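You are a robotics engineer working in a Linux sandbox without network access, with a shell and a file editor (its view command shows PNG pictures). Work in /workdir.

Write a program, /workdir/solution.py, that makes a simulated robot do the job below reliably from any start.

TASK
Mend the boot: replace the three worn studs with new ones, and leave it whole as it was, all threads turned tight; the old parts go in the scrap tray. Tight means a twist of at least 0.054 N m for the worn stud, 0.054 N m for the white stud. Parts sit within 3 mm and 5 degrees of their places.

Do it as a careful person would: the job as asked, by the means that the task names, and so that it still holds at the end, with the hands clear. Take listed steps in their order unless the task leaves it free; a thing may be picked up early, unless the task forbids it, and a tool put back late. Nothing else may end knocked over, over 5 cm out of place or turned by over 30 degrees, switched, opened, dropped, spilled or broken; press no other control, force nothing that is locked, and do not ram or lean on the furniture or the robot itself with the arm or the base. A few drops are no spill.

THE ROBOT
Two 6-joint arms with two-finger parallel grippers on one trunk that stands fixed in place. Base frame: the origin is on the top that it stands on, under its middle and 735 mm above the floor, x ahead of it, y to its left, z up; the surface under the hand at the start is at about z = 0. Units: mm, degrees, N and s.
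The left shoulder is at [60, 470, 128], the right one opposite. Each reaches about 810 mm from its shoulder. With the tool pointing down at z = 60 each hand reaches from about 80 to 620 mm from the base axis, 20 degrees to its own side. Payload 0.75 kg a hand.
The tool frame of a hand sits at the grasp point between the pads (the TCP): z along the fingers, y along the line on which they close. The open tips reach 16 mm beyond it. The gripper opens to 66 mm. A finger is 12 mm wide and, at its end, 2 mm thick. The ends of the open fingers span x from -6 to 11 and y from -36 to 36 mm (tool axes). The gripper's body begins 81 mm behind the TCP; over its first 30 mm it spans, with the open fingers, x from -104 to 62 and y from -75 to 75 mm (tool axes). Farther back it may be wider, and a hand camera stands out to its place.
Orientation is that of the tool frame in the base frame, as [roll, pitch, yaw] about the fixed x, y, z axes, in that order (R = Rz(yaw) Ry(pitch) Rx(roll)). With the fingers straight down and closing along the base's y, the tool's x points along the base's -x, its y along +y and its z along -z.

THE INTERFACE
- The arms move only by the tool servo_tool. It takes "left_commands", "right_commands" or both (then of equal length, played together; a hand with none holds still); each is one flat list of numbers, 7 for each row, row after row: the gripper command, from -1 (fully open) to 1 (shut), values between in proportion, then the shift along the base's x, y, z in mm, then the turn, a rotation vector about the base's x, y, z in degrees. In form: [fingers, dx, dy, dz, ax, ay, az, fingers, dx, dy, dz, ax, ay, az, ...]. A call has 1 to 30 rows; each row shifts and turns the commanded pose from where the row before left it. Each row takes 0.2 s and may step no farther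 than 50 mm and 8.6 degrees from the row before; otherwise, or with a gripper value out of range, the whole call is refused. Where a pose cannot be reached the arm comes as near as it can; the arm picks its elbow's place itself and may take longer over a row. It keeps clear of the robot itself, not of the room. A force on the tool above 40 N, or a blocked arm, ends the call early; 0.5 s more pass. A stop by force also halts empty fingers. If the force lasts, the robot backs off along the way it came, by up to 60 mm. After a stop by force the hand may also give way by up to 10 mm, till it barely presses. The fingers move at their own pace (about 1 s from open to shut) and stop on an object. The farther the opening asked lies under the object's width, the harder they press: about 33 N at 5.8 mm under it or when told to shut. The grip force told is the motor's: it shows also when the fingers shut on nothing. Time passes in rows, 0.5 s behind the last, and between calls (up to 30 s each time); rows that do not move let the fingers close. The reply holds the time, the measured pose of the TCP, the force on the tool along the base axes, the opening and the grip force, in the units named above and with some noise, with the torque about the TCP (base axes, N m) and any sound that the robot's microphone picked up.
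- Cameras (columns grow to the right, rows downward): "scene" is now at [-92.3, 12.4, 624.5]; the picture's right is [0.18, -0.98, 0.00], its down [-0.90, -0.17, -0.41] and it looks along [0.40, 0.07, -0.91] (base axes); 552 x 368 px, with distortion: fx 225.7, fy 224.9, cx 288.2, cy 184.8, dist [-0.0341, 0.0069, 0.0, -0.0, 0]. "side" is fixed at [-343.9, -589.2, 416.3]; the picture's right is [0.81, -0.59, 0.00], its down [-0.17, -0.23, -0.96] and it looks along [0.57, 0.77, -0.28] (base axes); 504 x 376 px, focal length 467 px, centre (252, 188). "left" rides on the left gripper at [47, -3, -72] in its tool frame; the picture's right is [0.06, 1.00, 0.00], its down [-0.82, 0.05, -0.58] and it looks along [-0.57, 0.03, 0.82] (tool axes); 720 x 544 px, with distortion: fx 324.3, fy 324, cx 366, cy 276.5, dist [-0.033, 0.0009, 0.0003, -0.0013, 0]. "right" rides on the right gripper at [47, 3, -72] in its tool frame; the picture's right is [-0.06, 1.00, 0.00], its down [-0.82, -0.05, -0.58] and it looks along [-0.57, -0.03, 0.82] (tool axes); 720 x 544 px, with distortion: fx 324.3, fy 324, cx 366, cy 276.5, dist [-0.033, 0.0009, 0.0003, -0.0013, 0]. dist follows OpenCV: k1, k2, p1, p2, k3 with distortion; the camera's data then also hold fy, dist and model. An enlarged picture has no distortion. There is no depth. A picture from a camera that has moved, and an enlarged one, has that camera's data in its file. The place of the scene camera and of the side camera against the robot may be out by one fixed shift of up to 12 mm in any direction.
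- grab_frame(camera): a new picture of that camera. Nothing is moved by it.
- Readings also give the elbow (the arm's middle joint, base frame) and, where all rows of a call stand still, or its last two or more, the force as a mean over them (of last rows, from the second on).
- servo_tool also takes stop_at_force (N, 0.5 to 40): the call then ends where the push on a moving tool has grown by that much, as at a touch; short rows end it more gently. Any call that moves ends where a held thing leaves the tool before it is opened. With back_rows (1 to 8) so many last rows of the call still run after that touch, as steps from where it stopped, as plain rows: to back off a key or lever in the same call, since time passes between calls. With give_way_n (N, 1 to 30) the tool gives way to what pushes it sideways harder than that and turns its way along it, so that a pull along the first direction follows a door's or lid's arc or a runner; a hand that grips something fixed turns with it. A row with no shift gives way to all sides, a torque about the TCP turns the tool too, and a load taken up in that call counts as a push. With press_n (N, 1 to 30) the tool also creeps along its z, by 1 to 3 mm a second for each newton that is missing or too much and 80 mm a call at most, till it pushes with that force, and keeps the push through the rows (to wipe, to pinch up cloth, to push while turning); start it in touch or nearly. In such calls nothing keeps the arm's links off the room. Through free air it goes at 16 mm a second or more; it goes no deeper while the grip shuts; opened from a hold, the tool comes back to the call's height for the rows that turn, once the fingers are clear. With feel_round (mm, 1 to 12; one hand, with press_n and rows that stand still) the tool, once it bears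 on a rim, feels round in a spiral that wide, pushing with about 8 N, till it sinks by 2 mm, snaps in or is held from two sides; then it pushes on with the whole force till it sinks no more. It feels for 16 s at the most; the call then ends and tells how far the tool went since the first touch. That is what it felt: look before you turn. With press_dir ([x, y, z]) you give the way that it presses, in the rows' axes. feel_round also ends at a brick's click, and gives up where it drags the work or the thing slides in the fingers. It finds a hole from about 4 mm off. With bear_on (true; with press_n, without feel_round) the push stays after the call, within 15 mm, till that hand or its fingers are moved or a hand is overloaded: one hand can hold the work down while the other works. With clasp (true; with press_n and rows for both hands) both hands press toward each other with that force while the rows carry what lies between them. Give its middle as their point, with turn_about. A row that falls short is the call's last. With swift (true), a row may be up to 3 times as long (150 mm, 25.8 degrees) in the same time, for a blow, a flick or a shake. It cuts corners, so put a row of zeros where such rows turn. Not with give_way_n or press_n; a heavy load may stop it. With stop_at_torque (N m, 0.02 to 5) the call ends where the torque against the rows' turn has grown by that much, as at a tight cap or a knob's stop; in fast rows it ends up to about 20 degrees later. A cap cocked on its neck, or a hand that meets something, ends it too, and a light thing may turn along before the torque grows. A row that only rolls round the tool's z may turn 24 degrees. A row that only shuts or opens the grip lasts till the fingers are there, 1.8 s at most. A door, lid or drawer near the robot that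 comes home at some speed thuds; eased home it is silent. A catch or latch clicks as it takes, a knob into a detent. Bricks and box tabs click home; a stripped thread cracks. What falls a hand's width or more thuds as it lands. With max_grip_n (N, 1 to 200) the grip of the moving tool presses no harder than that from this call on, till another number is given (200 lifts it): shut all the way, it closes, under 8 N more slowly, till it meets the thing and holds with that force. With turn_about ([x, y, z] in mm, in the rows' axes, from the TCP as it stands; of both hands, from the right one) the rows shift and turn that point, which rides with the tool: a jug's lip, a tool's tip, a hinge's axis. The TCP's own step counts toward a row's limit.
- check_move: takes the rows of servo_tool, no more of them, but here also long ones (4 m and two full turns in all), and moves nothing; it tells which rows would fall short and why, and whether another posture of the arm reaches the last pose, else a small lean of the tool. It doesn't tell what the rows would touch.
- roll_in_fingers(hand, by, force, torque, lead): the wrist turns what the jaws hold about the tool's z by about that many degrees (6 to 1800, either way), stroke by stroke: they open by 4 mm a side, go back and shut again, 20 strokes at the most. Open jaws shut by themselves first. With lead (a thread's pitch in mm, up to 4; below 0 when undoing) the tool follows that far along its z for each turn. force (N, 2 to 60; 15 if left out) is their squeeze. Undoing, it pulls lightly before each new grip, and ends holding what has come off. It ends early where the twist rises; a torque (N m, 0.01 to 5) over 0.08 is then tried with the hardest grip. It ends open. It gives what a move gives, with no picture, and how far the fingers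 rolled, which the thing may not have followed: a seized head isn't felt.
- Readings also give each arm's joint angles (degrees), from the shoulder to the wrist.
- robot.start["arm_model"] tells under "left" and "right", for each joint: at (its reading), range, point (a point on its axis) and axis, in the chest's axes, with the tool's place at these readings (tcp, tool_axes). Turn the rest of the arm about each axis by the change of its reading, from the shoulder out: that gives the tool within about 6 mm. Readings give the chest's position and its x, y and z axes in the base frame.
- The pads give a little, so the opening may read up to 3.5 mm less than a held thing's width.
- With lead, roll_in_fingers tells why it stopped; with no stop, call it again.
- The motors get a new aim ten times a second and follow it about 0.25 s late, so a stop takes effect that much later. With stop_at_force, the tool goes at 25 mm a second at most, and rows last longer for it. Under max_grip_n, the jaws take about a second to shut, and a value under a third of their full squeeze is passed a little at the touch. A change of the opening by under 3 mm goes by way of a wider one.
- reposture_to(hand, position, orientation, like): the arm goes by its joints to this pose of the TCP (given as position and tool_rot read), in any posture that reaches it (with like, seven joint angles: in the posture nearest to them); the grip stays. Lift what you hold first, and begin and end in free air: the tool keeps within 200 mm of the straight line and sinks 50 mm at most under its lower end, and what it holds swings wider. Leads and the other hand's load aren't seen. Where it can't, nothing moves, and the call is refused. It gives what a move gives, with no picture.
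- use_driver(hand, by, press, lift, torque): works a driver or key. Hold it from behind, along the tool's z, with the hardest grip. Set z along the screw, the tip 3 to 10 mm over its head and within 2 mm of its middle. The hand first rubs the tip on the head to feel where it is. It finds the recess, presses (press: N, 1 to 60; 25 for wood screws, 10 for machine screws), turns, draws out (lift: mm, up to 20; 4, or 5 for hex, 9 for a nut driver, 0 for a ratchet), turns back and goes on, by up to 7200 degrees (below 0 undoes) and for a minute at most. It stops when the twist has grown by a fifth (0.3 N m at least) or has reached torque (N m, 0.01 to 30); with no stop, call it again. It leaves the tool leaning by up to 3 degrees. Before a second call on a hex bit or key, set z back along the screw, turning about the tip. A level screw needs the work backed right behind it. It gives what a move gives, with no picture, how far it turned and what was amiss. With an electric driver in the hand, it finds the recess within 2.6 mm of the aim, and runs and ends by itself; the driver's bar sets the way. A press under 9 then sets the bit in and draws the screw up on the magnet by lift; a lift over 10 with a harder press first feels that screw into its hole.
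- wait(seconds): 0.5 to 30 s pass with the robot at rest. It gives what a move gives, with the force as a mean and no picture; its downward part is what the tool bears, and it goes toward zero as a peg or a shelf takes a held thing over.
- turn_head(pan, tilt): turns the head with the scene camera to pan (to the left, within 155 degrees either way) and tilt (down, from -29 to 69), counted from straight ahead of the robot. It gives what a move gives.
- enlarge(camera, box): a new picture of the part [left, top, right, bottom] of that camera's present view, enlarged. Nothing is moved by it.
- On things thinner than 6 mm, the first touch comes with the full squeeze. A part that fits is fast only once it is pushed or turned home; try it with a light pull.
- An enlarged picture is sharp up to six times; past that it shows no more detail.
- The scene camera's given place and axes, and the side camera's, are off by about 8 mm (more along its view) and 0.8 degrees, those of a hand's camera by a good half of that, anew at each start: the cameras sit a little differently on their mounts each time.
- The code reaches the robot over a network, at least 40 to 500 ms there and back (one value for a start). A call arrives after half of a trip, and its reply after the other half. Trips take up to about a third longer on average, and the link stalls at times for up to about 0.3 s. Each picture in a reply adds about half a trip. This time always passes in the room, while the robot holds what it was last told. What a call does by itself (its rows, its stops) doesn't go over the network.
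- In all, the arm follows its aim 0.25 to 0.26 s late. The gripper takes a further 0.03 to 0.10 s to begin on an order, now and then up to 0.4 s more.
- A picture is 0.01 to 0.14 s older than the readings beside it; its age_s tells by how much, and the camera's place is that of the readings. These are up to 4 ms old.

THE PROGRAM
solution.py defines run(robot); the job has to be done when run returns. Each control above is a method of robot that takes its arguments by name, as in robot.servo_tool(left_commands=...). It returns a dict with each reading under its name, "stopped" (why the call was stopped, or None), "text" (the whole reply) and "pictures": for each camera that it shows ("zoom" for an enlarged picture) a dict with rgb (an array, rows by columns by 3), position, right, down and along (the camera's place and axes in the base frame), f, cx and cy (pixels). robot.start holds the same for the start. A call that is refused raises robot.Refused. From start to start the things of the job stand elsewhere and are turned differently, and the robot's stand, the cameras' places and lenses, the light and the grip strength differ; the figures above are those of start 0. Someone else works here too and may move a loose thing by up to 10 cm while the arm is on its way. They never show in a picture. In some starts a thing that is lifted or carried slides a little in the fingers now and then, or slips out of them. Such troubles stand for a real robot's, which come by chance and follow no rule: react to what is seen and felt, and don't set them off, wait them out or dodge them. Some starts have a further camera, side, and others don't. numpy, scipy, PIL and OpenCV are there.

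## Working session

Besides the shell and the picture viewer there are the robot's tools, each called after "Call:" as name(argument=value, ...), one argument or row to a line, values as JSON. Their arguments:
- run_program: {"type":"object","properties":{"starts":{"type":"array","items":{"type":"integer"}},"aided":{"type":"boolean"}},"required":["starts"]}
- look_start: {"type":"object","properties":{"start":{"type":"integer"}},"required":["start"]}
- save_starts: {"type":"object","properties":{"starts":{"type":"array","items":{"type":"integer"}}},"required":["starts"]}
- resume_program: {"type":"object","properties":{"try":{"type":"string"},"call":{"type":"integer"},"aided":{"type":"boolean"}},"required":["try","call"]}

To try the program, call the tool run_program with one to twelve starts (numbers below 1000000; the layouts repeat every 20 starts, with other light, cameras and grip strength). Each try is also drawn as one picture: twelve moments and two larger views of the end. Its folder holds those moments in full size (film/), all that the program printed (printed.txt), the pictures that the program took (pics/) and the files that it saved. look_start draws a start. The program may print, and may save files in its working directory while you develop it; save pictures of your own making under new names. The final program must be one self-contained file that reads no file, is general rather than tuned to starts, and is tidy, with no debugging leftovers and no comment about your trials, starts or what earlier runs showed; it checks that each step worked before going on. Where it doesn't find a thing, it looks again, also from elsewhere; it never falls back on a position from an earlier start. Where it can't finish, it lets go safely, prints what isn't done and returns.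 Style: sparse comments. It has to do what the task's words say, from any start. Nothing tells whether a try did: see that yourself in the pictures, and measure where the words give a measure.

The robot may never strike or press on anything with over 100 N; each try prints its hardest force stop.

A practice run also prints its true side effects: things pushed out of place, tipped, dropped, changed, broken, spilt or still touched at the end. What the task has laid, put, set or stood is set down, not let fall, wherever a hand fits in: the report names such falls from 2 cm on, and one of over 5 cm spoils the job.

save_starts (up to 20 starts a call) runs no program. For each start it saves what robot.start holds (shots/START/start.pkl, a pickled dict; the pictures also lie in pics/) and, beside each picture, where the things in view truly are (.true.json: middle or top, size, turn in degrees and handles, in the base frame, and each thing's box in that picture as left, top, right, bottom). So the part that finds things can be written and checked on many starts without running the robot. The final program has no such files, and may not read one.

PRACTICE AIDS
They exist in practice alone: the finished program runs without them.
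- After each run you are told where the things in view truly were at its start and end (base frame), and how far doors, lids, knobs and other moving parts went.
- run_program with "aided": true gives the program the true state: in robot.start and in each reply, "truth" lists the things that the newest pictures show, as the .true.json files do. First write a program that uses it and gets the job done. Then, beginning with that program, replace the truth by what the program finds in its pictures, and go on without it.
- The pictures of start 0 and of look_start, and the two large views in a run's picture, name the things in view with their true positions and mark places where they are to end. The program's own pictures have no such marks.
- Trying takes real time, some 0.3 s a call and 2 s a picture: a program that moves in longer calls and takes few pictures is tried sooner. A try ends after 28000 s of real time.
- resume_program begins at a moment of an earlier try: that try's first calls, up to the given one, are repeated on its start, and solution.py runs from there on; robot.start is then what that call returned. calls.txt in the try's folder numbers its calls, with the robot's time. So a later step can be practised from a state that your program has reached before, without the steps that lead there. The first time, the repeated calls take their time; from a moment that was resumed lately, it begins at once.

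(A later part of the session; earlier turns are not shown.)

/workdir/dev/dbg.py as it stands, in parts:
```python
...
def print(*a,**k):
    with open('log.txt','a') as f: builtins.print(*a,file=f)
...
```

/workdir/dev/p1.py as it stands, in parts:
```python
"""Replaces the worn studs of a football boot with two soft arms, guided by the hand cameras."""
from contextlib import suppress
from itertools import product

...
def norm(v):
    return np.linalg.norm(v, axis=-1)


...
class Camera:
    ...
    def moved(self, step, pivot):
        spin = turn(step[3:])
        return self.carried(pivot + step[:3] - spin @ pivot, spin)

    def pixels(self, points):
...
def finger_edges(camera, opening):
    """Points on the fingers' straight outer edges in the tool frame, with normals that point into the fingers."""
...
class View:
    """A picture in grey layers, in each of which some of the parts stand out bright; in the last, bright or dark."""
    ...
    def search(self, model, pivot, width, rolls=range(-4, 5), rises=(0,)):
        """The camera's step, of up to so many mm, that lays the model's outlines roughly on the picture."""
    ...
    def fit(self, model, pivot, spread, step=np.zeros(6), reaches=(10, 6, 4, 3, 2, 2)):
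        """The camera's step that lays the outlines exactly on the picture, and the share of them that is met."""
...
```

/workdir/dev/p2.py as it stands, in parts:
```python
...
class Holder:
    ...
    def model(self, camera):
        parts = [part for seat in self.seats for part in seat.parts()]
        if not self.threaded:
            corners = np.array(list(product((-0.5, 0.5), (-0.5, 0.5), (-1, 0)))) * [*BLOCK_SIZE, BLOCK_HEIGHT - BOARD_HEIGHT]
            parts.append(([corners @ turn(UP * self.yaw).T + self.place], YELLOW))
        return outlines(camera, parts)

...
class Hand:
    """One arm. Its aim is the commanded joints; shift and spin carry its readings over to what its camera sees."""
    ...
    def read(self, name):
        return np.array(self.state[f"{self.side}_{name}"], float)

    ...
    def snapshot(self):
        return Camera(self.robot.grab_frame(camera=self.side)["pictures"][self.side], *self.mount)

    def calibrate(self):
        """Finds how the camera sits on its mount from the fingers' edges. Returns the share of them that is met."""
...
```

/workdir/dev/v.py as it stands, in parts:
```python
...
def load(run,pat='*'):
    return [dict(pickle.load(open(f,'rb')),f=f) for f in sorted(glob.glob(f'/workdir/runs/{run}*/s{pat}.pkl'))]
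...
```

View /workdir/dev/look710.png

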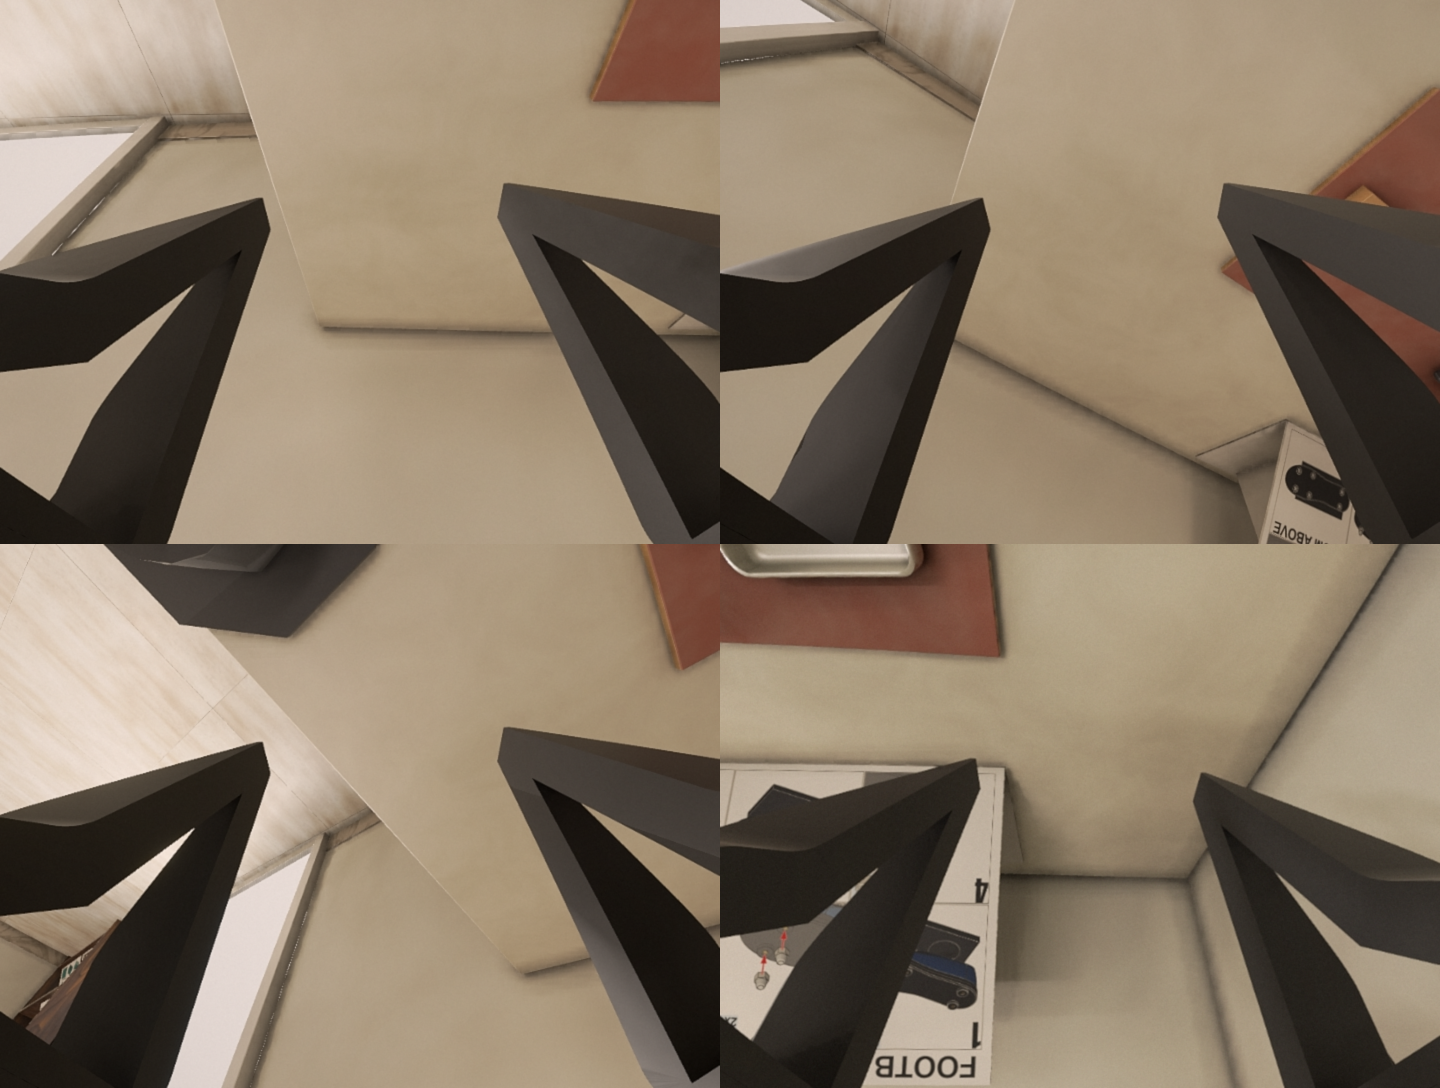

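```bash
cd /workdir; sed -n 880,1199p solution.py; cat dev/build.py; cat dev/stub.py; cat dev/fing.py | head -60
```

```text
    def room(self, hand, seat, way):
        """By how much the hand can still turn this way."""
        return (30 if seat.lean[hand] else 150) - way * self.roll(hand, seat)

    def close_on(self, hand, seat, pose):
        for _ in range(4):
            hand.settle(*pose(), 1.5, 1.8)
            seat.measure(self.watch(hand, seat.holder), "yaw", seat.yaw + np.arange(-8, 9, 2.0))
            hand.settle(*pose(), 0.8, 1.2)
            hand.set_opening(0, max_grip_n=GRIP_FORCE)
            if hand.has_flats() and norm(hand.gap_to(*pose())[:2]) < 2.5:
                place, axes = hand.pose()
                hand.load = Load(seat.kind, axes.T @ (seat.place + UP * seat.rise - place), axes.T @ UP)
                return
            hand.set_opening(OPEN)
            seat.measure(self.watch(hand, seat.holder), "yaw", seat.yaw + np.arange(-30, 30, 2.0))
        raise Trouble("the fingers do not get hold of a stud")

    def stroke(self, hand, seat, angle, **options):
        """Turns the hand about the seat's axis, and the stud with it if it is gripped."""
        (place, axes), before, roll = hand.pose(), hand.joints(), self.roll(hand, seat)
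        if axes[2, 2] < -np.cos(np.radians(3)) and not seat.lean[hand] and (not hand.load or hand.load.centred()):
            aims = hand.rolled(angle * np.sign(hand.axes[5] @ -hand.home_pose[1][:, 2]))
        else:
            spins = [turn(UP * a) for a in np.linspace(0, angle, int(abs(angle) / 6) + 2)]
            path = np.array([hand.joints_for(seat.place + spin @ (place - seat.place), spin @ axes) for spin in spins])
            press = np.eye(6)[1] * max(0, hand.aim[1] - before[1] - hand.lag[1, 1])
            aims = list(path[1:] + np.where(np.diff(path, axis=0) > 0, hand.lag[1], hand.lag[0]) + press)
        stopped = hand.follow(aims + aims[-1:] * (len(aims) == 1), **options)
        if hand.holds():
            seat.yaw = wrap(hand.yaw() + hand.load.yaw - seat.holder.yaw, 60)
            seat.rise = float(np.clip(seat.rise + (self.roll(hand, seat) - roll) / 360 * PITCH, 0, SHANK))
        return stopped

    def regrip(self, hand, seat, way):
        """Grips the stud with the wrist wound back, so that it has room to turn this way."""
        lean = seat.lean[hand]
        start = hand.bearing(seat.place) - way * (25 if lean else 130)

        def pose():
            return grasp_pose(seat, start + wrap(seat.holder.yaw + seat.yaw - start, 60), lean)

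        start += wrap(seat.holder.yaw + seat.yaw - start, 60)
        if hand.grip == 1:
            hand.let_go()
        place, axes = hand.pose()
        if norm(place - seat.place) > 40 or abs(np.degrees(np.arccos(min(1, -axes[2, 2]))) - lean) > 5:
            hand.set_opening(OPEN)
            self.hover(hand, seat, pose)
        else:
            self.stroke(hand, seat, start - hand.bearing(seat.place) - self.roll(hand, seat))
        self.close_on(hand, seat, pose)

    def take_up(self, hand, seat):
        seat.kind = None
        place, axes = hand.pose()
        hand.travel(place + UP * 15, axes, pace=6)
        self.check_load(hand)

    def check_load(self, hand):
        if not hand.holds():
            raise Trouble("a stud has slipped from the fingers")

    def loosen(self, hand, seat):
        """Undoes all but the end of the thread."""
        for _ in range(10):
            self.regrip(hand, seat, 1)
            seat.tight = False
            self.stroke(hand, seat, min(self.room(hand, seat, 1), (THREAD - 0.35 - seat.rise) / PITCH * 360))
            if seat.rise > THREAD - 0.6:
                return hand.let_go()
        raise Trouble("a stud does not turn")

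    def unscrew(self, hand, seat):
        for _ in range(40 if seat.lean[hand] else 12):
            self.regrip(hand, seat, 1)
            seat.tight = False
            self.stroke(hand, seat, self.room(hand, seat, 1))
            if seat.rise > THREAD - 0.3 and hand.has_flats() and hand.lifts_freely():
                return self.take_up(hand, seat)
        raise Trouble("a stud does not come out")

    def fetch(self, hand, lean):
        """Takes a new stud from the block, with the gripper's body clear of the boot."""
        self.rise(hand)
        hand.set_opening(OPEN)
        self.survey(hand, self.block)
        options = []
        for seat in self.block.holding("new"):
            bearing = hand.bearing(seat.place)
            for sixth in range(6):
                roll = wrap(self.block.yaw + seat.yaw + 60 * sixth - bearing)
                for tilt in range(lean, 45, 5):
                    pose = grasp_pose(seat, bearing + roll, tilt)
                    room = self.clearance(*pose)
                    if abs(roll) < 160 and room > 9 and hand.reaches(*pose):
                        options.append((tilt + abs(roll) / 100 - min(room, 30) / 10, seat, bearing + roll, tilt))
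        if not options:
            raise Trouble("no new stud can be had from the block")
        _, seat, yaw, lean = min(options, key=lambda option: option[0])

        def pose():
            return grasp_pose(seat, yaw + wrap(self.block.yaw + seat.yaw - yaw, 60), lean)

        self.hover(hand, seat, pose)
        self.close_on(hand, seat, pose)
        hand.push(PULL)
        self.take_up(hand, seat)

    def start_thread(self, hand, seat):
        """Sets the held stud on the seat and turns it in until it holds against a pull."""
        start, angle = (60, 150) if hand.load.centred() and not seat.lean[hand] else (35, 70)

        def pose(height=SHANK, aside=np.zeros(3)):
            tool = turn(UP * (hand.bearing(seat.place) + start)) @ hand.load.axes.T
            return seat.place + aside + UP * height - tool @ hand.load.place, tool

        self.hover(hand, seat, pose)
        for aside in (np.zeros(3), np.zeros(3), *ring(1.0, 0, 4), *ring(1.8, 0, 6, 30)):
            hand.settle(*pose(SHANK + 6.5, aside), 1.2, 2)
            hand.look(self.boot, least=0.35)
            self.check_load(hand)
            hand.settle(*pose(SHANK + 4.5, aside), 0.5, 1.5)
            hand.push(hand.gap_to(*pose(SHANK - 3))[2])
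            hand.push(-PRESS)
            seat.rise = THREAD
            self.stroke(hand, seat, -angle)
            self.check_load(hand)
            if not hand.lifts_freely():
                seat.kind, seat.tight = hand.load.kind, False
                return hand.let_go()
            hand.travel(*pose(SHANK + 12), pace=6)
        raise Trouble("a stud does not find its thread")

    def tighten(self, hand, seat):
        """Runs the stud down in long strokes, then feels it home in small steps."""
        idle = []
        for _ in range(45 if seat.lean[hand] else 15):
            self.regrip(hand, seat, -1)
            wedged = hand.read("grip_width") + WEDGED
            room, free = self.room(hand, seat, -1), seat.rise / PITCH * 360 - 45
            if free > 5 and not self.stroke(hand, seat, -min(room, free), stop_at_torque=STOP_TORQUE):
                idle.append(hand.twist())
                if free > room:
                    continue
            if hand.read("grip_width") > wedged:
                seat.rise = 0.0
            elif self.snug(hand, seat, np.median(idle + [0.01]), wedged):
                seat.tight, seat.rise = True, 0.0
                return hand.let_go(relax=False)
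        raise Trouble("a stud does not get tight")

    def snug(self, hand, seat, idle, wedged):
        """Turns on until the stud stands: it then wedges the jaws apart, at a twist safely over what is asked."""
        most = 0.0
        for _ in range(int(self.room(hand, seat, -1) + 15) // 3):
            if not hand.has_flats() or self.stroke(hand, seat, -3):
                break
            most = max(most, hand.twist() - idle)
            if hand.read("grip_width") > wedged:
                return most > FINAL_TORQUE
        return False

    def lay_pose(self, hand, spots):
        """How to lay the held stud down: on a free one of these spots, with the gripper's body clear of things."""
        options = []
        for spot in spots + UP * SHANK:
            free = min([28] + [norm(stud - spot[:2]) for stud in self.laid]) + min(norm((spot - spots.mean(0))[:2]), 20) / 10
            for roll in range(-90, 91, 15):
                axes = tool_axes(hand.bearing(spot) + roll)
                axes = turn(hand.overreach(*hand.as_read(spot + UP * TIP, axes))) @ axes
                pose = spot - axes @ hand.load.place, axes
                ahead = (BODY @ axes.T + pose[0])[:, 0].max() - self.boot.place[0] - 150
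                options.append((abs(roll) / 60 - free + max(0, 30 - self.clearance(*pose)) + max(0, ahead) / 10, pose))
        return min(options, key=lambda option: option[0])[1]

    def set_down(self, hand, place, axes):
        """Lowers the held stud in light pushes until it is down or bears on something, and lets go."""
        hand.travel(place + UP * 32, axes, pace=12)
        hand.take_aim()
        with suppress(Trouble):
            hand.settle(place + UP * 20, axes, 3, 3, 4)
            for _ in range(6):
                step = min(6, -hand.gap_to(place, axes)[2])
                if step < 2 or hand.push(-step) > -step / 2:
                    break
        self.laid.append((hand.pose()[0] + hand.pose()[1] @ hand.load.place)[:2])
        hand.let_go(OPEN - 4)

    def scrap(self, hand):
        for _ in range(3):
            middle, yaw = self.tray
            spots = np.array([(across, along, TRAY_FLOOR) for across in (-10, 0, 10) for along in range(-20, 21, 10)])
            place, axes = self.lay_pose(hand, middle + spots @ turn(UP * yaw).T)
            self.fly(hand, place + UP * 80, axes)
            self.check_load(hand)
            view = hand.view()
            score, x, y, _ = find_tray(view)
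            off = [x, y, 0] - middle
            if score > 0.02 and norm(off) < 20:
                place += off / 2
                break
            self.spot_tray(hand)
        self.set_down(hand, place, axes)
        self.spot_tray(hand)

    # The job

    def suits(self, hand, seat):
        """Whether this hand had better work on the seat itself than by way of the seat that both hands reach."""
        return seat.lean[hand] <= max(self.relay.lean.values()) + 10

    def best_hand(self, seat):
        return min(self.hands, key=lambda hand: (seat.lean[hand], hand is not self.busy))

    def take_out(self, hand, seat):
        if seat.rise < THREAD - 0.8 and seat.lean[hand] and not seat.lean[self.best_hand(seat)]:
            self.loosen(self.best_hand(seat), seat)
        self.unscrew(hand, seat)

    def advance(self):
        """Does the next step that the state of things calls for. Returns False when none is left."""
        worn, empty = (sorted(self.boot.holding(kind), key=lambda seat: seat is not self.relay) for kind in ("worn", None))
        loose = [seat for seat in self.boot.holding("new") if not seat.tight]
        carrier = next((hand for hand in self.hands if hand.load), None)
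        if carrier is self.scrapper and carrier.load.kind == "worn":
            self.scrap(carrier)
        elif carrier:
            if not empty:
                raise Trouble("no seat is free for the held stud")
            direct = carrier.load.kind == "new" and (carrier is not self.fetcher or self.suits(carrier, empty[-1]))
            self.start_thread(carrier, empty[-1] if direct else empty[0])
        elif worn:
            self.take_out(self.scrapper if self.suits(self.scrapper, worn[0]) else self.fetcher, worn[0])
        elif self.relay in loose and empty:
            self.take_out(self.scrapper, self.relay)
        elif loose:
            self.tighten(self.best_hand(loose[0]), loose[0])
        elif empty and self.block.holding("new"):
            self.fetch(self.fetcher, (empty[-1] if self.suits(self.fetcher, empty[-1]) else self.relay).lean[self.fetcher])
        else:
            return False
        return True

    def withdraw(self):
        """Lifts the busy hand clear. It keeps a stud only if that comes away freely."""
        hand = self.busy
        if hand:
            hand.take_aim()
            if hand.grip == 1 and not (hand.load and hand.holds() and hand.lifts_freely() and hand.holds()):
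                hand.let_go()
            self.rise(hand)

    def missing(self, kind):
        """How many studs of this kind are in none of the places where they may be."""
        known = len(self.boot.holding(kind)) + sum(hand.load.kind == kind for hand in self.hands if hand.load)
        if kind == "worn":
            return WORN_STUDS - known - self.scrapped
        return len(SOLE_SEATS) - known - len(self.block.holding(kind))

    def take_stock(self):
        self.survey(self.busy or self.scrapper, self.boot)
        if self.missing("worn"):
            self.spot_tray(self.scrapper)
        if self.missing("new"):
            self.survey(self.fetcher, self.block)

    def undone(self):
        if not self.relay:
            return ["the work was not begun"]
        counts = {"worn studs not in the tray": WORN_STUDS - self.scrapped,
                  "seats without a tight new stud": sum(seat.kind != "new" or not seat.tight for seat in self.boot.seats)}
        return [f"{count} {what}" for what, count in counts.items() if count > 0]

    def work(self):
        if self.relay:
            self.take_stock()
        else:
            self.prepare()
        while self.advance():
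            pass
        self.take_stock()
        if self.undone():
            raise Trouble("the job is not whole")

    def leave(self):
        """Lays down what is still held and brings the hands clear."""
        for hand in self.hands:
            if hand.load and hand is self.scrapper:
                self.scrap(hand)
            elif hand.load:
                spots = self.block.place * [1, 1, 0] + UP * BOARD_HEIGHT + [(-45, 0, 0), (45, 0, 0)]
                place, axes = self.lay_pose(hand, spots)
                self.fly(hand, place + UP * 80, axes)
                self.set_down(hand, place, axes)
        self.park()


def attempt(repair, action):
    """Carries the action out and returns whether that worked; if not, the hand is drawn back."""
    for step in (action, repair.withdraw, repair.withdraw):
        try:
            step()
            return step is action
        except (Trouble, repair.robot.Refused) as trouble:
            print("Trouble:", trouble)
    return False


def run(robot):
    repair, states = Repair(robot), []
    while not attempt(repair, repair.work):
        states.append([(seat.kind, seat.tight) for seat in repair.boot.seats])
        if states.count(states[-1]) == 6 or len(states) == 25:
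            break
    if not attempt(repair, repair.leave):
        attempt(repair, repair.leave)
    undone = repair.undone()
    print("Not done: " + "; ".join(undone) if undone else "Done: three new studs are tight, the worn ones lie in the tray.")
import re,ast,sys
parts=[''.join(l for l in open(f'/workdir/dev/{n}.py') if not l.rstrip().endswith('#D')).strip('\n') for n in ('p1','p2','p3')]
s='\n\n\n'.join(parts)+'\n'
ast.parse(s); assert '#D' not in s and not re.search(r'\b(log|keep|held|trace|checkpoint)\(',s.replace('np.log(',''))
open(sys.argv[1] if len(sys.argv)>1 else '/workdir/solution.py','w').write(s); print(s.count('\n'),'lines; longest',max(map(len,s.split('\n'))))
import sys; sys.path.insert(0,'/workdir/dev')
from p3 import *
from vis import *; from v import *
from scipy.optimize import least_squares
import sys
def fpts(g,w):
    xa,xb,t,s2,s3x,s3y,s2y,gap=g
    P=[];T=[];S=[]
    for s in(-1,1):
        A=np.array([xa,0,16]);B=np.array([xb,0,16]);A2=np.array([xa,t,16])
        for a,b,n,sg in((A,B,8,1),(B,B+np.array([-s2,s2y,-1])*45,20,1),(A2,A2+np.array([s3x,s3y,-1])*28,20,-1)):
            u=np.linspace(.12,.88,n)[:,None]; p=a+(b-a)*u+[0,w/2+gap,0]
            P.append(p*[1,s,1]); T.append(np.tile((b-a)/np.linalg.norm(b-a)*[1,s,1],(n,1))); S+= [sg*s]*n
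    return np.vstack(P),np.vstack(T),np.array(S)
def toolcam(pic,r,h):
    p,R=toolpose(r,h); c=Cam(pic); return Cam(pic,R.T@(c.c-p),R.T@c.R)
def normals(cam,P,T,S):
    uv=cam.px(P); t=cam.px(P+T*.1)-uv; t/=np.linalg.norm(t,axis=1)[:,None]
    return uv,np.c_[-t[:,1],t[:,0]]*S[:,None]
if __name__=='__main__':
    D=[]
    for s in load('005')[:10]:
        if s['r'][s['hand']+'_grip_width']>10: D.append(((2,s['hand']),s['pic'],s['r'],s['hand']))
    keys=sorted(set(d[0] for d in D)); M={k:np.zeros(6) for k in keys}
    cams=[toolcam(*d[1:]) for d in D]
    G=[cv2.GaussianBlur(d[1]['rgb'].astype(np.float32).mean(2),(0,0),.7) for d in D]
    g=np.array([7.4,-2.2,2.2,.164,.234,.35,0.03,0])
    for it,rng in enumerate([30,20,10,6,4,3,2,2]):
        C=[]
        for d,c,im in zip(D,cams,G):
            P,T,S=fpts(g,d[2][d[3]+'_grip_width']); cam=c.moved(M[d[0]])
            uv,n=normals(cam,P,T,S); o,st=search(im,uv,n,rng,1); C.append((uv+n*o[:,None],n,(st>5)*1.))
        def res(x):
            out=[]
            for d,c,(m,n,w) in zip(D,cams,C):
                k=keys.index(d[0]); P,_,_=fpts(x[:8],d[2][d[3]+'_grip_width'])
                out.append(((c.moved(x[8+6*k:14+6*k]).px(P)-m)*n).sum(1)*w)
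            return np.r_[np.concatenate(out),(x[8:].reshape(-1,6)/[3,3,3,.3,.3,.3]).ravel()*.5]
        x=least_squares(res,np.r_[g,np.concatenate([M[k] for k in keys])],loss='soft_l1',f_scale=max(.5,rng/5)).x
        g=x[:8]; M={k:x[8+6*i:14+6*i] for i,k in enumerate(keys)}
        print(rng,np.round(g,3).tolist(),np.median(abs(res(x))),np.percentile(abs(res(x)),90))
    print(M)
    pickle.dump((g,M),open('fing.pkl','wb'))
    ims=[]
    for j in (0,7):
        d=D[j]; im=d[1]['rgb'].copy(); P,T,S=fpts(g,d[2][d[3]+'_grip_width']); uv=cams[j].moved(M[d[0]]).px(P)
        im=cv2.resize(im[180:400,140:600],None,fx=1.5,fy=1.5)
        for u in uv: cv2.circle(im,tuple(np.int32(((u-[140,180])*1.5+.25)*16)),16,(0,255,0),-1,cv2.LINE_AA,4)
        ims.append(im)
    sheet(ims,'a.png',2)
```

```bash
cd /workdir/dev; cat > t_cal.py <<'EOF'
import sys, json, glob, os
sys.path.insert(0,'/workdir/dev')
import importlib, numpy as np, cv2
S=importlib.import_module(os.environ.get('SOL','sol_v3'))
np.set_printoptions(precision=2,suppress=True,linewidth=160)
def pic(path):
    d=json.load(open(path[:-4]+'.json')); d['rgb']=cv2.imread(path)[...,::-1].copy(); return d
def mount(side):
    s=1 if side=='left' else -1
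    from scipy.spatial.transform import Rotation
    return np.array([47,-3*s,-72.]),Rotation.from_matrix(np.c_[[0.06*s,1,0],[-0.82,0.05*s,-0.58],[-0.57,0.03*s,0.82]]).as_matrix()
if __name__=='__main__':
    ims=[]
    for n in ['011_right','013_right','016_right','018_right','005_left']:
        side=n.split('_')[1]
        cam=S.Camera(pic(f'/workdir/runs/051_start710/pics/{n}.png'),*mount(side))
        v=S.View(cam); model=lambda c:S.finger_edges(c,65.9)
        for spread in ([3,3,3,.1,.1,.1],[6,6,6,.1,.1,.1],[6,6,6,1,1,1]):
          for reaches in ((30,25,15,8,4,3,2),(45,30,25,15,8,4,3,2)):
            step,met=v.fit(model,cam.place,spread,reaches=reaches)
            print(n,spread,reaches[0],step,round(met,2))
        step,met=v.fit(model,cam.place,[3,3,3,.1,.1,.1],reaches=(30,25,15,8,4,3,2))
        im=cam.picture['rgb'][...,::-1].copy()
        for c,col in((cam,(0,0,255)),(cam.moved(step,cam.place),(0,255,0))):
            for u in c.pixels(model(c)[0]): cv2.circle(im,tuple(np.int32(u*16)),24,col,-1,cv2.LINE_AA,4)
        ims.append(im)
    cv2.imwrite('look710.png',np.hstack([ims[0],ims[4]]))
EOF
python3 t_cal.py
```

```text
011_right [3, 3, 3, 0.1, 0.1, 0.1] 30 [-6.62 -5.41  2.85  0.07 -0.02  0.06] 1.0
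011_right [3, 3, 3, 0.1, 0.1, 0.1] 45 [-6.62 -5.41  2.85  0.07 -0.02  0.06] 1.0
011_right [6, 6, 6, 0.1, 0.1, 0.1] 30 [-6.64 -5.43  2.9   0.06 -0.01  0.06] 1.0
011_right [6, 6, 6, 0.1, 0.1, 0.1] 45 [-6.64 -5.43  2.9   0.06 -0.01  0.06] 1.0
011_right [6, 6, 6, 1, 1, 1] 30 [-6.62 -4.39  2.77  0.61 -0.01  0.34] 1.0
011_right [6, 6, 6, 1, 1, 1] 45 [-6.62 -4.39  2.77  0.61 -0.01  0.34] 1.0
013_right [3, 3, 3, 0.1, 0.1, 0.1] 30 [-6.64 -5.42  2.85  0.07 -0.01  0.06] 1.0
013_right [3, 3, 3, 0.1, 0.1, 0.1] 45 [-6.64 -5.42  2.85  0.07 -0.01  0.06] 1.0
013_right [6, 6, 6, 0.1, 0.1, 0.1] 30 [-6.65 -5.43  2.89  0.06 -0.01  0.06] 1.0
013_right [6, 6, 6, 0.1, 0.1, 0.1] 45 [-6.65 -5.43  2.89  0.06 -0.01  0.06] 1.0
013_right [6, 6, 6, 1, 1, 1] 30 [-6.66 -4.49  2.77  0.56  0.01  0.32] 1.0
013_right [6, 6, 6, 1, 1, 1] 45 [-6.66 -4.49  2.77  0.56  0.01  0.32] 1.0
016_right [3, 3, 3, 0.1, 0.1, 0.1] 30 [-6.63 -5.4   2.91  0.06 -0.02  0.08] 1.0
016_right [3, 3, 3, 0.1, 0.1, 0.1] 45 [-6.63 -5.4   2.91  0.06 -0.02  0.08] 1.0
016_right [6, 6, 6, 0.1, 0.1, 0.1] 30 [-6.64 -5.41  2.96  0.05 -0.01  0.08] 1.0
016_right [6, 6, 6, 0.1, 0.1, 0.1] 45 [-6.64 -5.41  2.96  0.05 -0.01  0.08] 1.0
016_right [6, 6, 6, 1, 1, 1] 30 [-6.63 -4.39  2.8   0.59 -0.    0.36] 1.0
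016_right [6, 6, 6, 1, 1, 1] 45 [-6.63 -4.39  2.8   0.59 -0.    0.36] 1.0
018_right [3, 3, 3, 0.1, 0.1, 0.1] 30 [-6.62 -5.41  2.84  0.07 -0.02  0.06] 1.0
018_right [3, 3, 3, 0.1, 0.1, 0.1] 45 [-6.62 -5.41  2.84  0.07 -0.02  0.06] 1.0
018_right [6, 6, 6, 0.1, 0.1, 0.1] 30 [-6.63 -5.42  2.89  0.06 -0.01  0.06] 1.0
018_right [6, 6, 6, 0.1, 0.1, 0.1] 45 [-6.63 -5.42  2.89  0.06 -0.01  0.06] 1.0
018_right [6, 6, 6, 1, 1, 1] 30 [-6.62 -4.42  2.76  0.59 -0.01  0.33] 1.0
018_right [6, 6, 6, 1, 1, 1] 45 [-6.62 -4.42  2.76  0.59 -0.01  0.33] 1.0
005_left [3, 3, 3, 0.1, 0.1, 0.1] 30 [ 2.54 -0.37  2.01  0.08  0.02 -0.17] 0.98
005_left [3, 3, 3, 0.1, 0.1, 0.1] 45 [ 2.54 -0.37  2.01  0.08  0.02 -0.17] 0.98
005_left [6, 6, 6, 0.1, 0.1, 0.1] 30 [ 2.54 -0.37  2.03  0.08  0.02 -0.17] 0.98
005_left [6, 6, 6, 0.1, 0.1, 0.1] 45 [ 2.54 -0.37  2.03  0.08  0.02 -0.17] 0.98
005_left [6, 6, 6, 1, 1, 1] 30 [ 2.3  -0.97  1.9  -0.11  0.2  -0.45] 0.99
005_left [6, 6, 6, 1, 1, 1] 45 [ 2.3  -0.97  1.9  -0.11  0.2  -0.45] 0.99
```

Call:
save_starts(
  starts=[710],
)

```text
shots/710: start.pkl, pics/000_scene.true.json, pics/000_right.true.json, pics/000_left.true.json, pics/000_side.true.json
```

```bash
cd /workdir; cat runs/051_start710/pics/000_right.json; echo; ls shots | wc -l; ls shots | tr '\n' ' '
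```

```text
{"position": [226.5, -79.9, 366.4], "right": [0.053, 0.9985, -0.0117], "down": [0.8225, -0.037, 0.5675], "along": [0.5663, -0.0397, -0.8233], "f": 324.3, "cx": 366.0, "cy": 276.5, "fy": 324.0, "dist": [-0.033, 0.0009, 0.0003, -0.0013, 0], "model": "radial", "age_s": 0.039}
41
0 1 10 11 12 13 14 15 16 17 18 19 191 2 216 3 4 400 401 402 403 404 405 406 407 408 409 410 411 412 413 414 415 416 417 5 6 7 710 8 9 
```

```bash
cd /workdir/dev; cat > t_cal2.py <<'EOF'
from t_cal import *
import pickle, types
st=pickle.load(open('/workdir/shots/710/start.pkl','rb'))
robot=types.SimpleNamespace(start=st)
h=S.Hand(robot,'right'); print(h.mount, mount('right'))
for n in ['011_right','013_right','016_right','018_right']:
    cam=S.Camera(pic(f'/workdir/runs/051_start710/pics/{n}.png'),*h.mount)
    v=S.View(cam)
    for w in (65.5,65.9,66.0,66.2):
        model=lambda c:S.finger_edges(c,w)
        step,met=v.fit(model,cam.place,[3,3,3,.1,.1,.1],reaches=(30,25,15,8,4,3,2))
        print(n,w,step,round(met,2))
cam=S.Camera(pic(f'/workdir/runs/051_start710/pics/011_right.png'),*h.mount)
v=S.View(cam); model=lambda c:S.finger_edges(c,65.9)
step,met=v.fit(model,cam.place,[3,3,3,.1,.1,.1],reaches=(30,25,15,8,4,3,2))
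im=cam.picture['rgb'][...,::-1].copy()
for c,col in((cam,(0,0,255)),(cam.moved(step,cam.place),(0,255,0))):
    for u in c.pixels(model(c)[0]): cv2.circle(im,tuple(np.int32(u*16)),24,col,-1,cv2.LINE_AA,4)
cv2.imwrite('look710.png',im)
EOF
python3 t_cal2.py
```

```text
(array([ 50.59,   2.32, -69.89]), array([[-0.06, -0.82, -0.57],
       [ 1.  , -0.05, -0.04],
       [ 0.  , -0.57,  0.82]])) (array([ 47.,   3., -72.]), array([[-0.06, -0.82, -0.57],
       [ 1.  , -0.05, -0.03],
       [-0.  , -0.57,  0.82]]))
011_right 65.5 [-8.65 -3.02 -3.28  0.02 -0.   -0.01] 0.5
011_right 65.9 [-8.69 -3.25 -3.19  0.02 -0.   -0.01] 0.5
011_right 66.0 [-8.68 -3.29 -3.22  0.02 -0.   -0.01] 0.5
011_right 66.2 [-8.83 -3.52 -2.84  0.03  0.   -0.  ] 0.5
013_right 65.5 [-8.37 -3.56  3.73  0.03  0.   -0.01] 0.33
013_right 65.9 [-8.24 -3.62  3.1   0.03  0.   -0.01] 0.34
013_right 66.0 [-8.15 -3.62  2.99  0.03  0.   -0.01] 0.33
013_right 66.2 [-8.06 -3.64  2.7   0.03  0.   -0.01] 0.33
016_right 65.5 [-8.57 -2.96 -3.37  0.02 -0.   -0.01] 0.5
016_right 65.9 [-8.58 -3.16 -3.36  0.02 -0.   -0.01] 0.5
016_right 66.0 [-8.6  -3.23 -3.31  0.02 -0.   -0.01] 0.5
016_right 66.2 [-8.57 -3.31 -3.37  0.02 -0.   -0.01] 0.5
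018_right 65.5 [-8.24 -2.68 -4.31  0.01 -0.01 -0.02] 0.51
018_right 65.9 [-8.17 -2.83 -4.48  0.02 -0.01 -0.02] 0.52
018_right 66.0 [-8.23 -2.92 -4.35  0.01 -0.01 -0.01] 0.5
018_right 66.2 [-8.51 -3.25 -3.65  0.02 -0.   -0.01] 0.5
```

View /workdir/dev/look710.png

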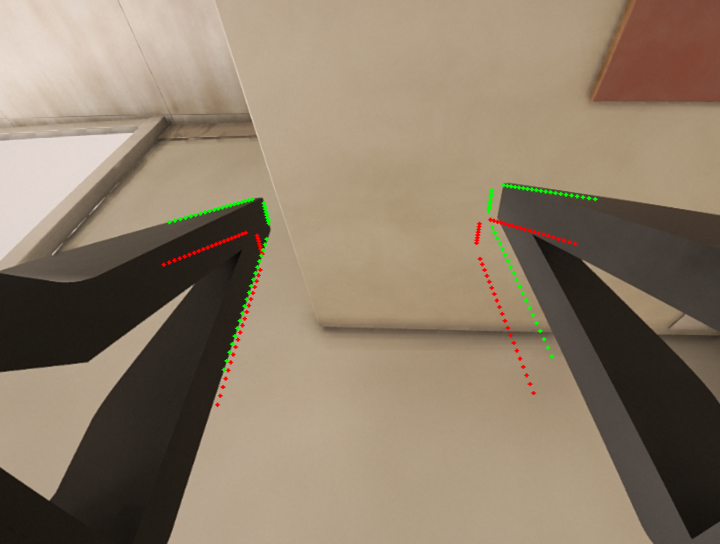

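```bash
cd /workdir/dev; grep -n "def calibrate" -A 14 p2.py; cat > t_cal3.py <<'EOF'
from t_cal import *
import time
from multiprocessing import Pool
REACH=(30,25,15,8,4,3,2); SPREAD=[3,3,3,.1,.1,.1]
def old(v,model,cam): return v.fit(model,cam.place,SPREAD,reaches=REACH)
def new(v,model,cam):
    starts=np.zeros(6),v.search(model,cam.place,24,(0,),range(-20,21,4))
    return max((v.fit(model,cam.place,SPREAD,s,REACH) for s in starts),key=lambda f:f[1])
def new2(v,model,cam):
    s=v.search(model,cam.place,24,(0,),range(-20,21,4))
    return v.fit(model,cam.place,SPREAD,s,(15,8,4,3,2))
def job(a):
    cv2.setNumThreads(1)
    path,seed=a; side='left' if 'left' in os.path.basename(path) else 'right'
    rng=np.random.default_rng(seed); p=pic(path); place,axes=mount(side)
    model=lambda c:S.finger_edges(c,65.9)
    cam=S.Camera(p,place,axes); step,met=new(S.View(cam),model,cam); true=place+step[:3]
    out=[]
    for size in (5,10,14,18):
        d=rng.normal(size=3); d*=size/np.linalg.norm(d)
        cam=S.Camera(p,true+d,axes); v=S.View(cam); row=[]
        for f in (old,new,new2):
            t=time.process_time(); s,m=f(v,model,cam); row+=[m,np.linalg.norm(d+s[:3]),time.process_time()-t]
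        out.append(row)
    return path,step,met,np.array(out)
if __name__=='__main__':
    paths=[]
    for d in sorted(glob.glob('/workdir/runs/04[4-7]_start*')+glob.glob('/workdir/runs/05[01]_start*')):
        for side in ('left','right'):
            ps=[p for p in sorted(glob.glob(f'{d}/pics/*_{side}.png')) if not os.path.basename(p).startswith('000')]
            if ps and int(os.path.basename(ps[0]).split('_')[0])<20: paths.append(ps[0])
    print(len(paths),os.cpu_count())
    with Pool(min(8,os.cpu_count())) as pool: R=pool.map(job,[(p,i) for i,p in enumerate(paths)])
    steps=np.array([r[1] for r in R]); mets=np.array([r[2] for r in R]); A=np.array([r[3] for r in R])
    print('true-nominal sd',steps[mets>.8,:3].std(0),'max',abs(steps[mets>.8,:3]).max(0),'met<.8:',[(r[0][14:],round(r[2],2)) for r in R if r[2]<=.8])
    A=A[mets>.8]
    for i,size in enumerate((5,10,14,18)):
        for k,n in enumerate(('old','new','new2')):
            m,e,t=A[:,i,3*k:3*k+3].T
            print(size,n,'accepted',(m>.8).sum(),'of',len(m),'worst err accepted',e[m>.8].max().round(2),'time',t.mean().round(2))
EOF
OMP_NUM_THREADS=1 OPENBLAS_NUM_THREADS=1 timeout 560 python3 t_cal3.py
```

```text
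336:    def calibrate(self):
337-        """Finds how the camera sits on its mount from the fingers' edges. Returns the share of them that is met."""
338-        camera, opening = self.snapshot(), float(self.read("grip_width"))
339-        step, met = View(camera).fit(lambda c: finger_edges(c, opening), camera.place, [3, 3, 3, 0.1, 0.1, 0.1],
340-                                     reaches=(30, 25, 15, 8, 4, 3, 2))
341-        log("mount", self.side, step, met)  #D
342-        if met > 0.8:
343-            camera = camera.moved(step, camera.place)
344-            self.mount = camera.place, camera.axes
345-        return met
346-
347-    def view(self):
348-        """A new picture, placed in the base frame. The pose of a held stud is measured anew in it."""
349-        camera = self.snapshot()
350-        view = View(camera, finger_mask(camera, float(self.read("grip_width"))))
112 2
true-nominal sd [4.03 2.72 4.37] max [ 9.94  7.87 13.88] met<.8: [('045_start191/pics/010_right.png', 0.76)]
5 old accepted 110 of 111 worst err accepted 0.36 time 0.03
5 new accepted 110 of 111 worst err accepted 0.36 time 0.21
5 new2 accepted 110 of 111 worst err accepted 0.36 time 0.16
10 old accepted 104 of 111 worst err accepted 0.5 time 0.03
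10 new accepted 111 of 111 worst err accepted 0.5 time 0.2
10 new2 accepted 111 of 111 worst err accepted 0.5 time 0.16
14 old accepted 53 of 111 worst err accepted 0.91 time 0.03
14 new accepted 111 of 111 worst err accepted 0.91 time 0.2
14 new2 accepted 111 of 111 worst err accepted 0.91 time 0.16
18 old accepted 25 of 111 worst err accepted 0.61 time 0.03
18 new accepted 111 of 111 worst err accepted 0.88 time 0.2
18 new2 accepted 111 of 111 worst err accepted 0.88 time 0.16
```

```bash
cd /workdir/dev; python3 - <<'EOF'
p='p2.py'; s=open(p).read()
old='''        camera, opening = self.snapshot(), float(self.read("grip_width"))
        step, met = View(camera).fit(lambda c: finger_edges(c, opening), camera.place, [3, 3, 3, 0.1, 0.1, 0.1],
                                     reaches=(30, 25, 15, 8, 4, 3, 2))
'''
new='''        camera = self.snapshot()
        view, model = View(camera), partial(finger_edges, opening=float(self.read("grip_width")))
        start = view.search(model, camera.place, 24, (0,), range(-20, 21, 4))
        step, met = view.fit(model, camera.place, [3, 3, 3, 0.1, 0.1, 0.1], start, (15, 8, 4, 3, 2))
'''
assert s.count(old)==1; open(p,'w').write(s.replace(old,new))
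p='p1.py'; s=open(p).read()
old='from contextlib import suppress\n'; assert s.count(old)==1
open(p,'w').write(s.replace(old,old+'from functools import partial\n'))
EOF
python3 build.py; cp /workdir/solution.py sol_v4.py; mkdir -p bak6; cp p1.py p2.py p3.py bak6/; diff sol_v3.py sol_v4.py
cat > t_cal4.py <<'EOF'
import os; os.environ['SOL']='sol_v4'
from t_cal import *
import pickle, types
st=pickle.load(open('/workdir/shots/710/start.pkl','rb'))
for side,n in (('right','011'),('right','013'),('right','016'),('right','018'),('left','005')):
    robot=types.SimpleNamespace(start=st,grab_frame=lambda camera:{'pictures':{side:pic(f'/workdir/runs/051_start710/pics/{n}_{side}.png')}})
    h=S.Hand(robot,side); print(side,n,h.calibrate(),h.mount[0])
EOF
python3 t_cal4.py
```

```text
1201 lines; longest 145
2a3
> from functools import partial
654,656c655,658
<         camera, opening = self.snapshot(), float(self.read("grip_width"))
<         step, met = View(camera).fit(lambda c: finger_edges(c, opening), camera.place, [3, 3, 3, 0.1, 0.1, 0.1],
<                                      reaches=(30, 25, 15, 8, 4, 3, 2))
---
>         camera = self.snapshot()
>         view, model = View(camera), partial(finger_edges, opening=float(self.read("grip_width")))
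>         start = view.search(model, camera.place, 24, (0,), range(-20, 21, 4))
>         step, met = view.fit(model, camera.place, [3, 3, 3, 0.1, 0.1, 0.1], start, (15, 8, 4, 3, 2))
right 011 1.0 [ 40.44  -2.16 -69.29]
right 013 1.0 [ 40.42  -2.17 -69.29]
right 016 1.0 [ 40.43  -2.14 -69.25]
right 018 1.0 [ 40.44  -2.16 -69.3 ]
left 005 0.9791666666666666 [ 49.65  -3.54 -70.07]
```

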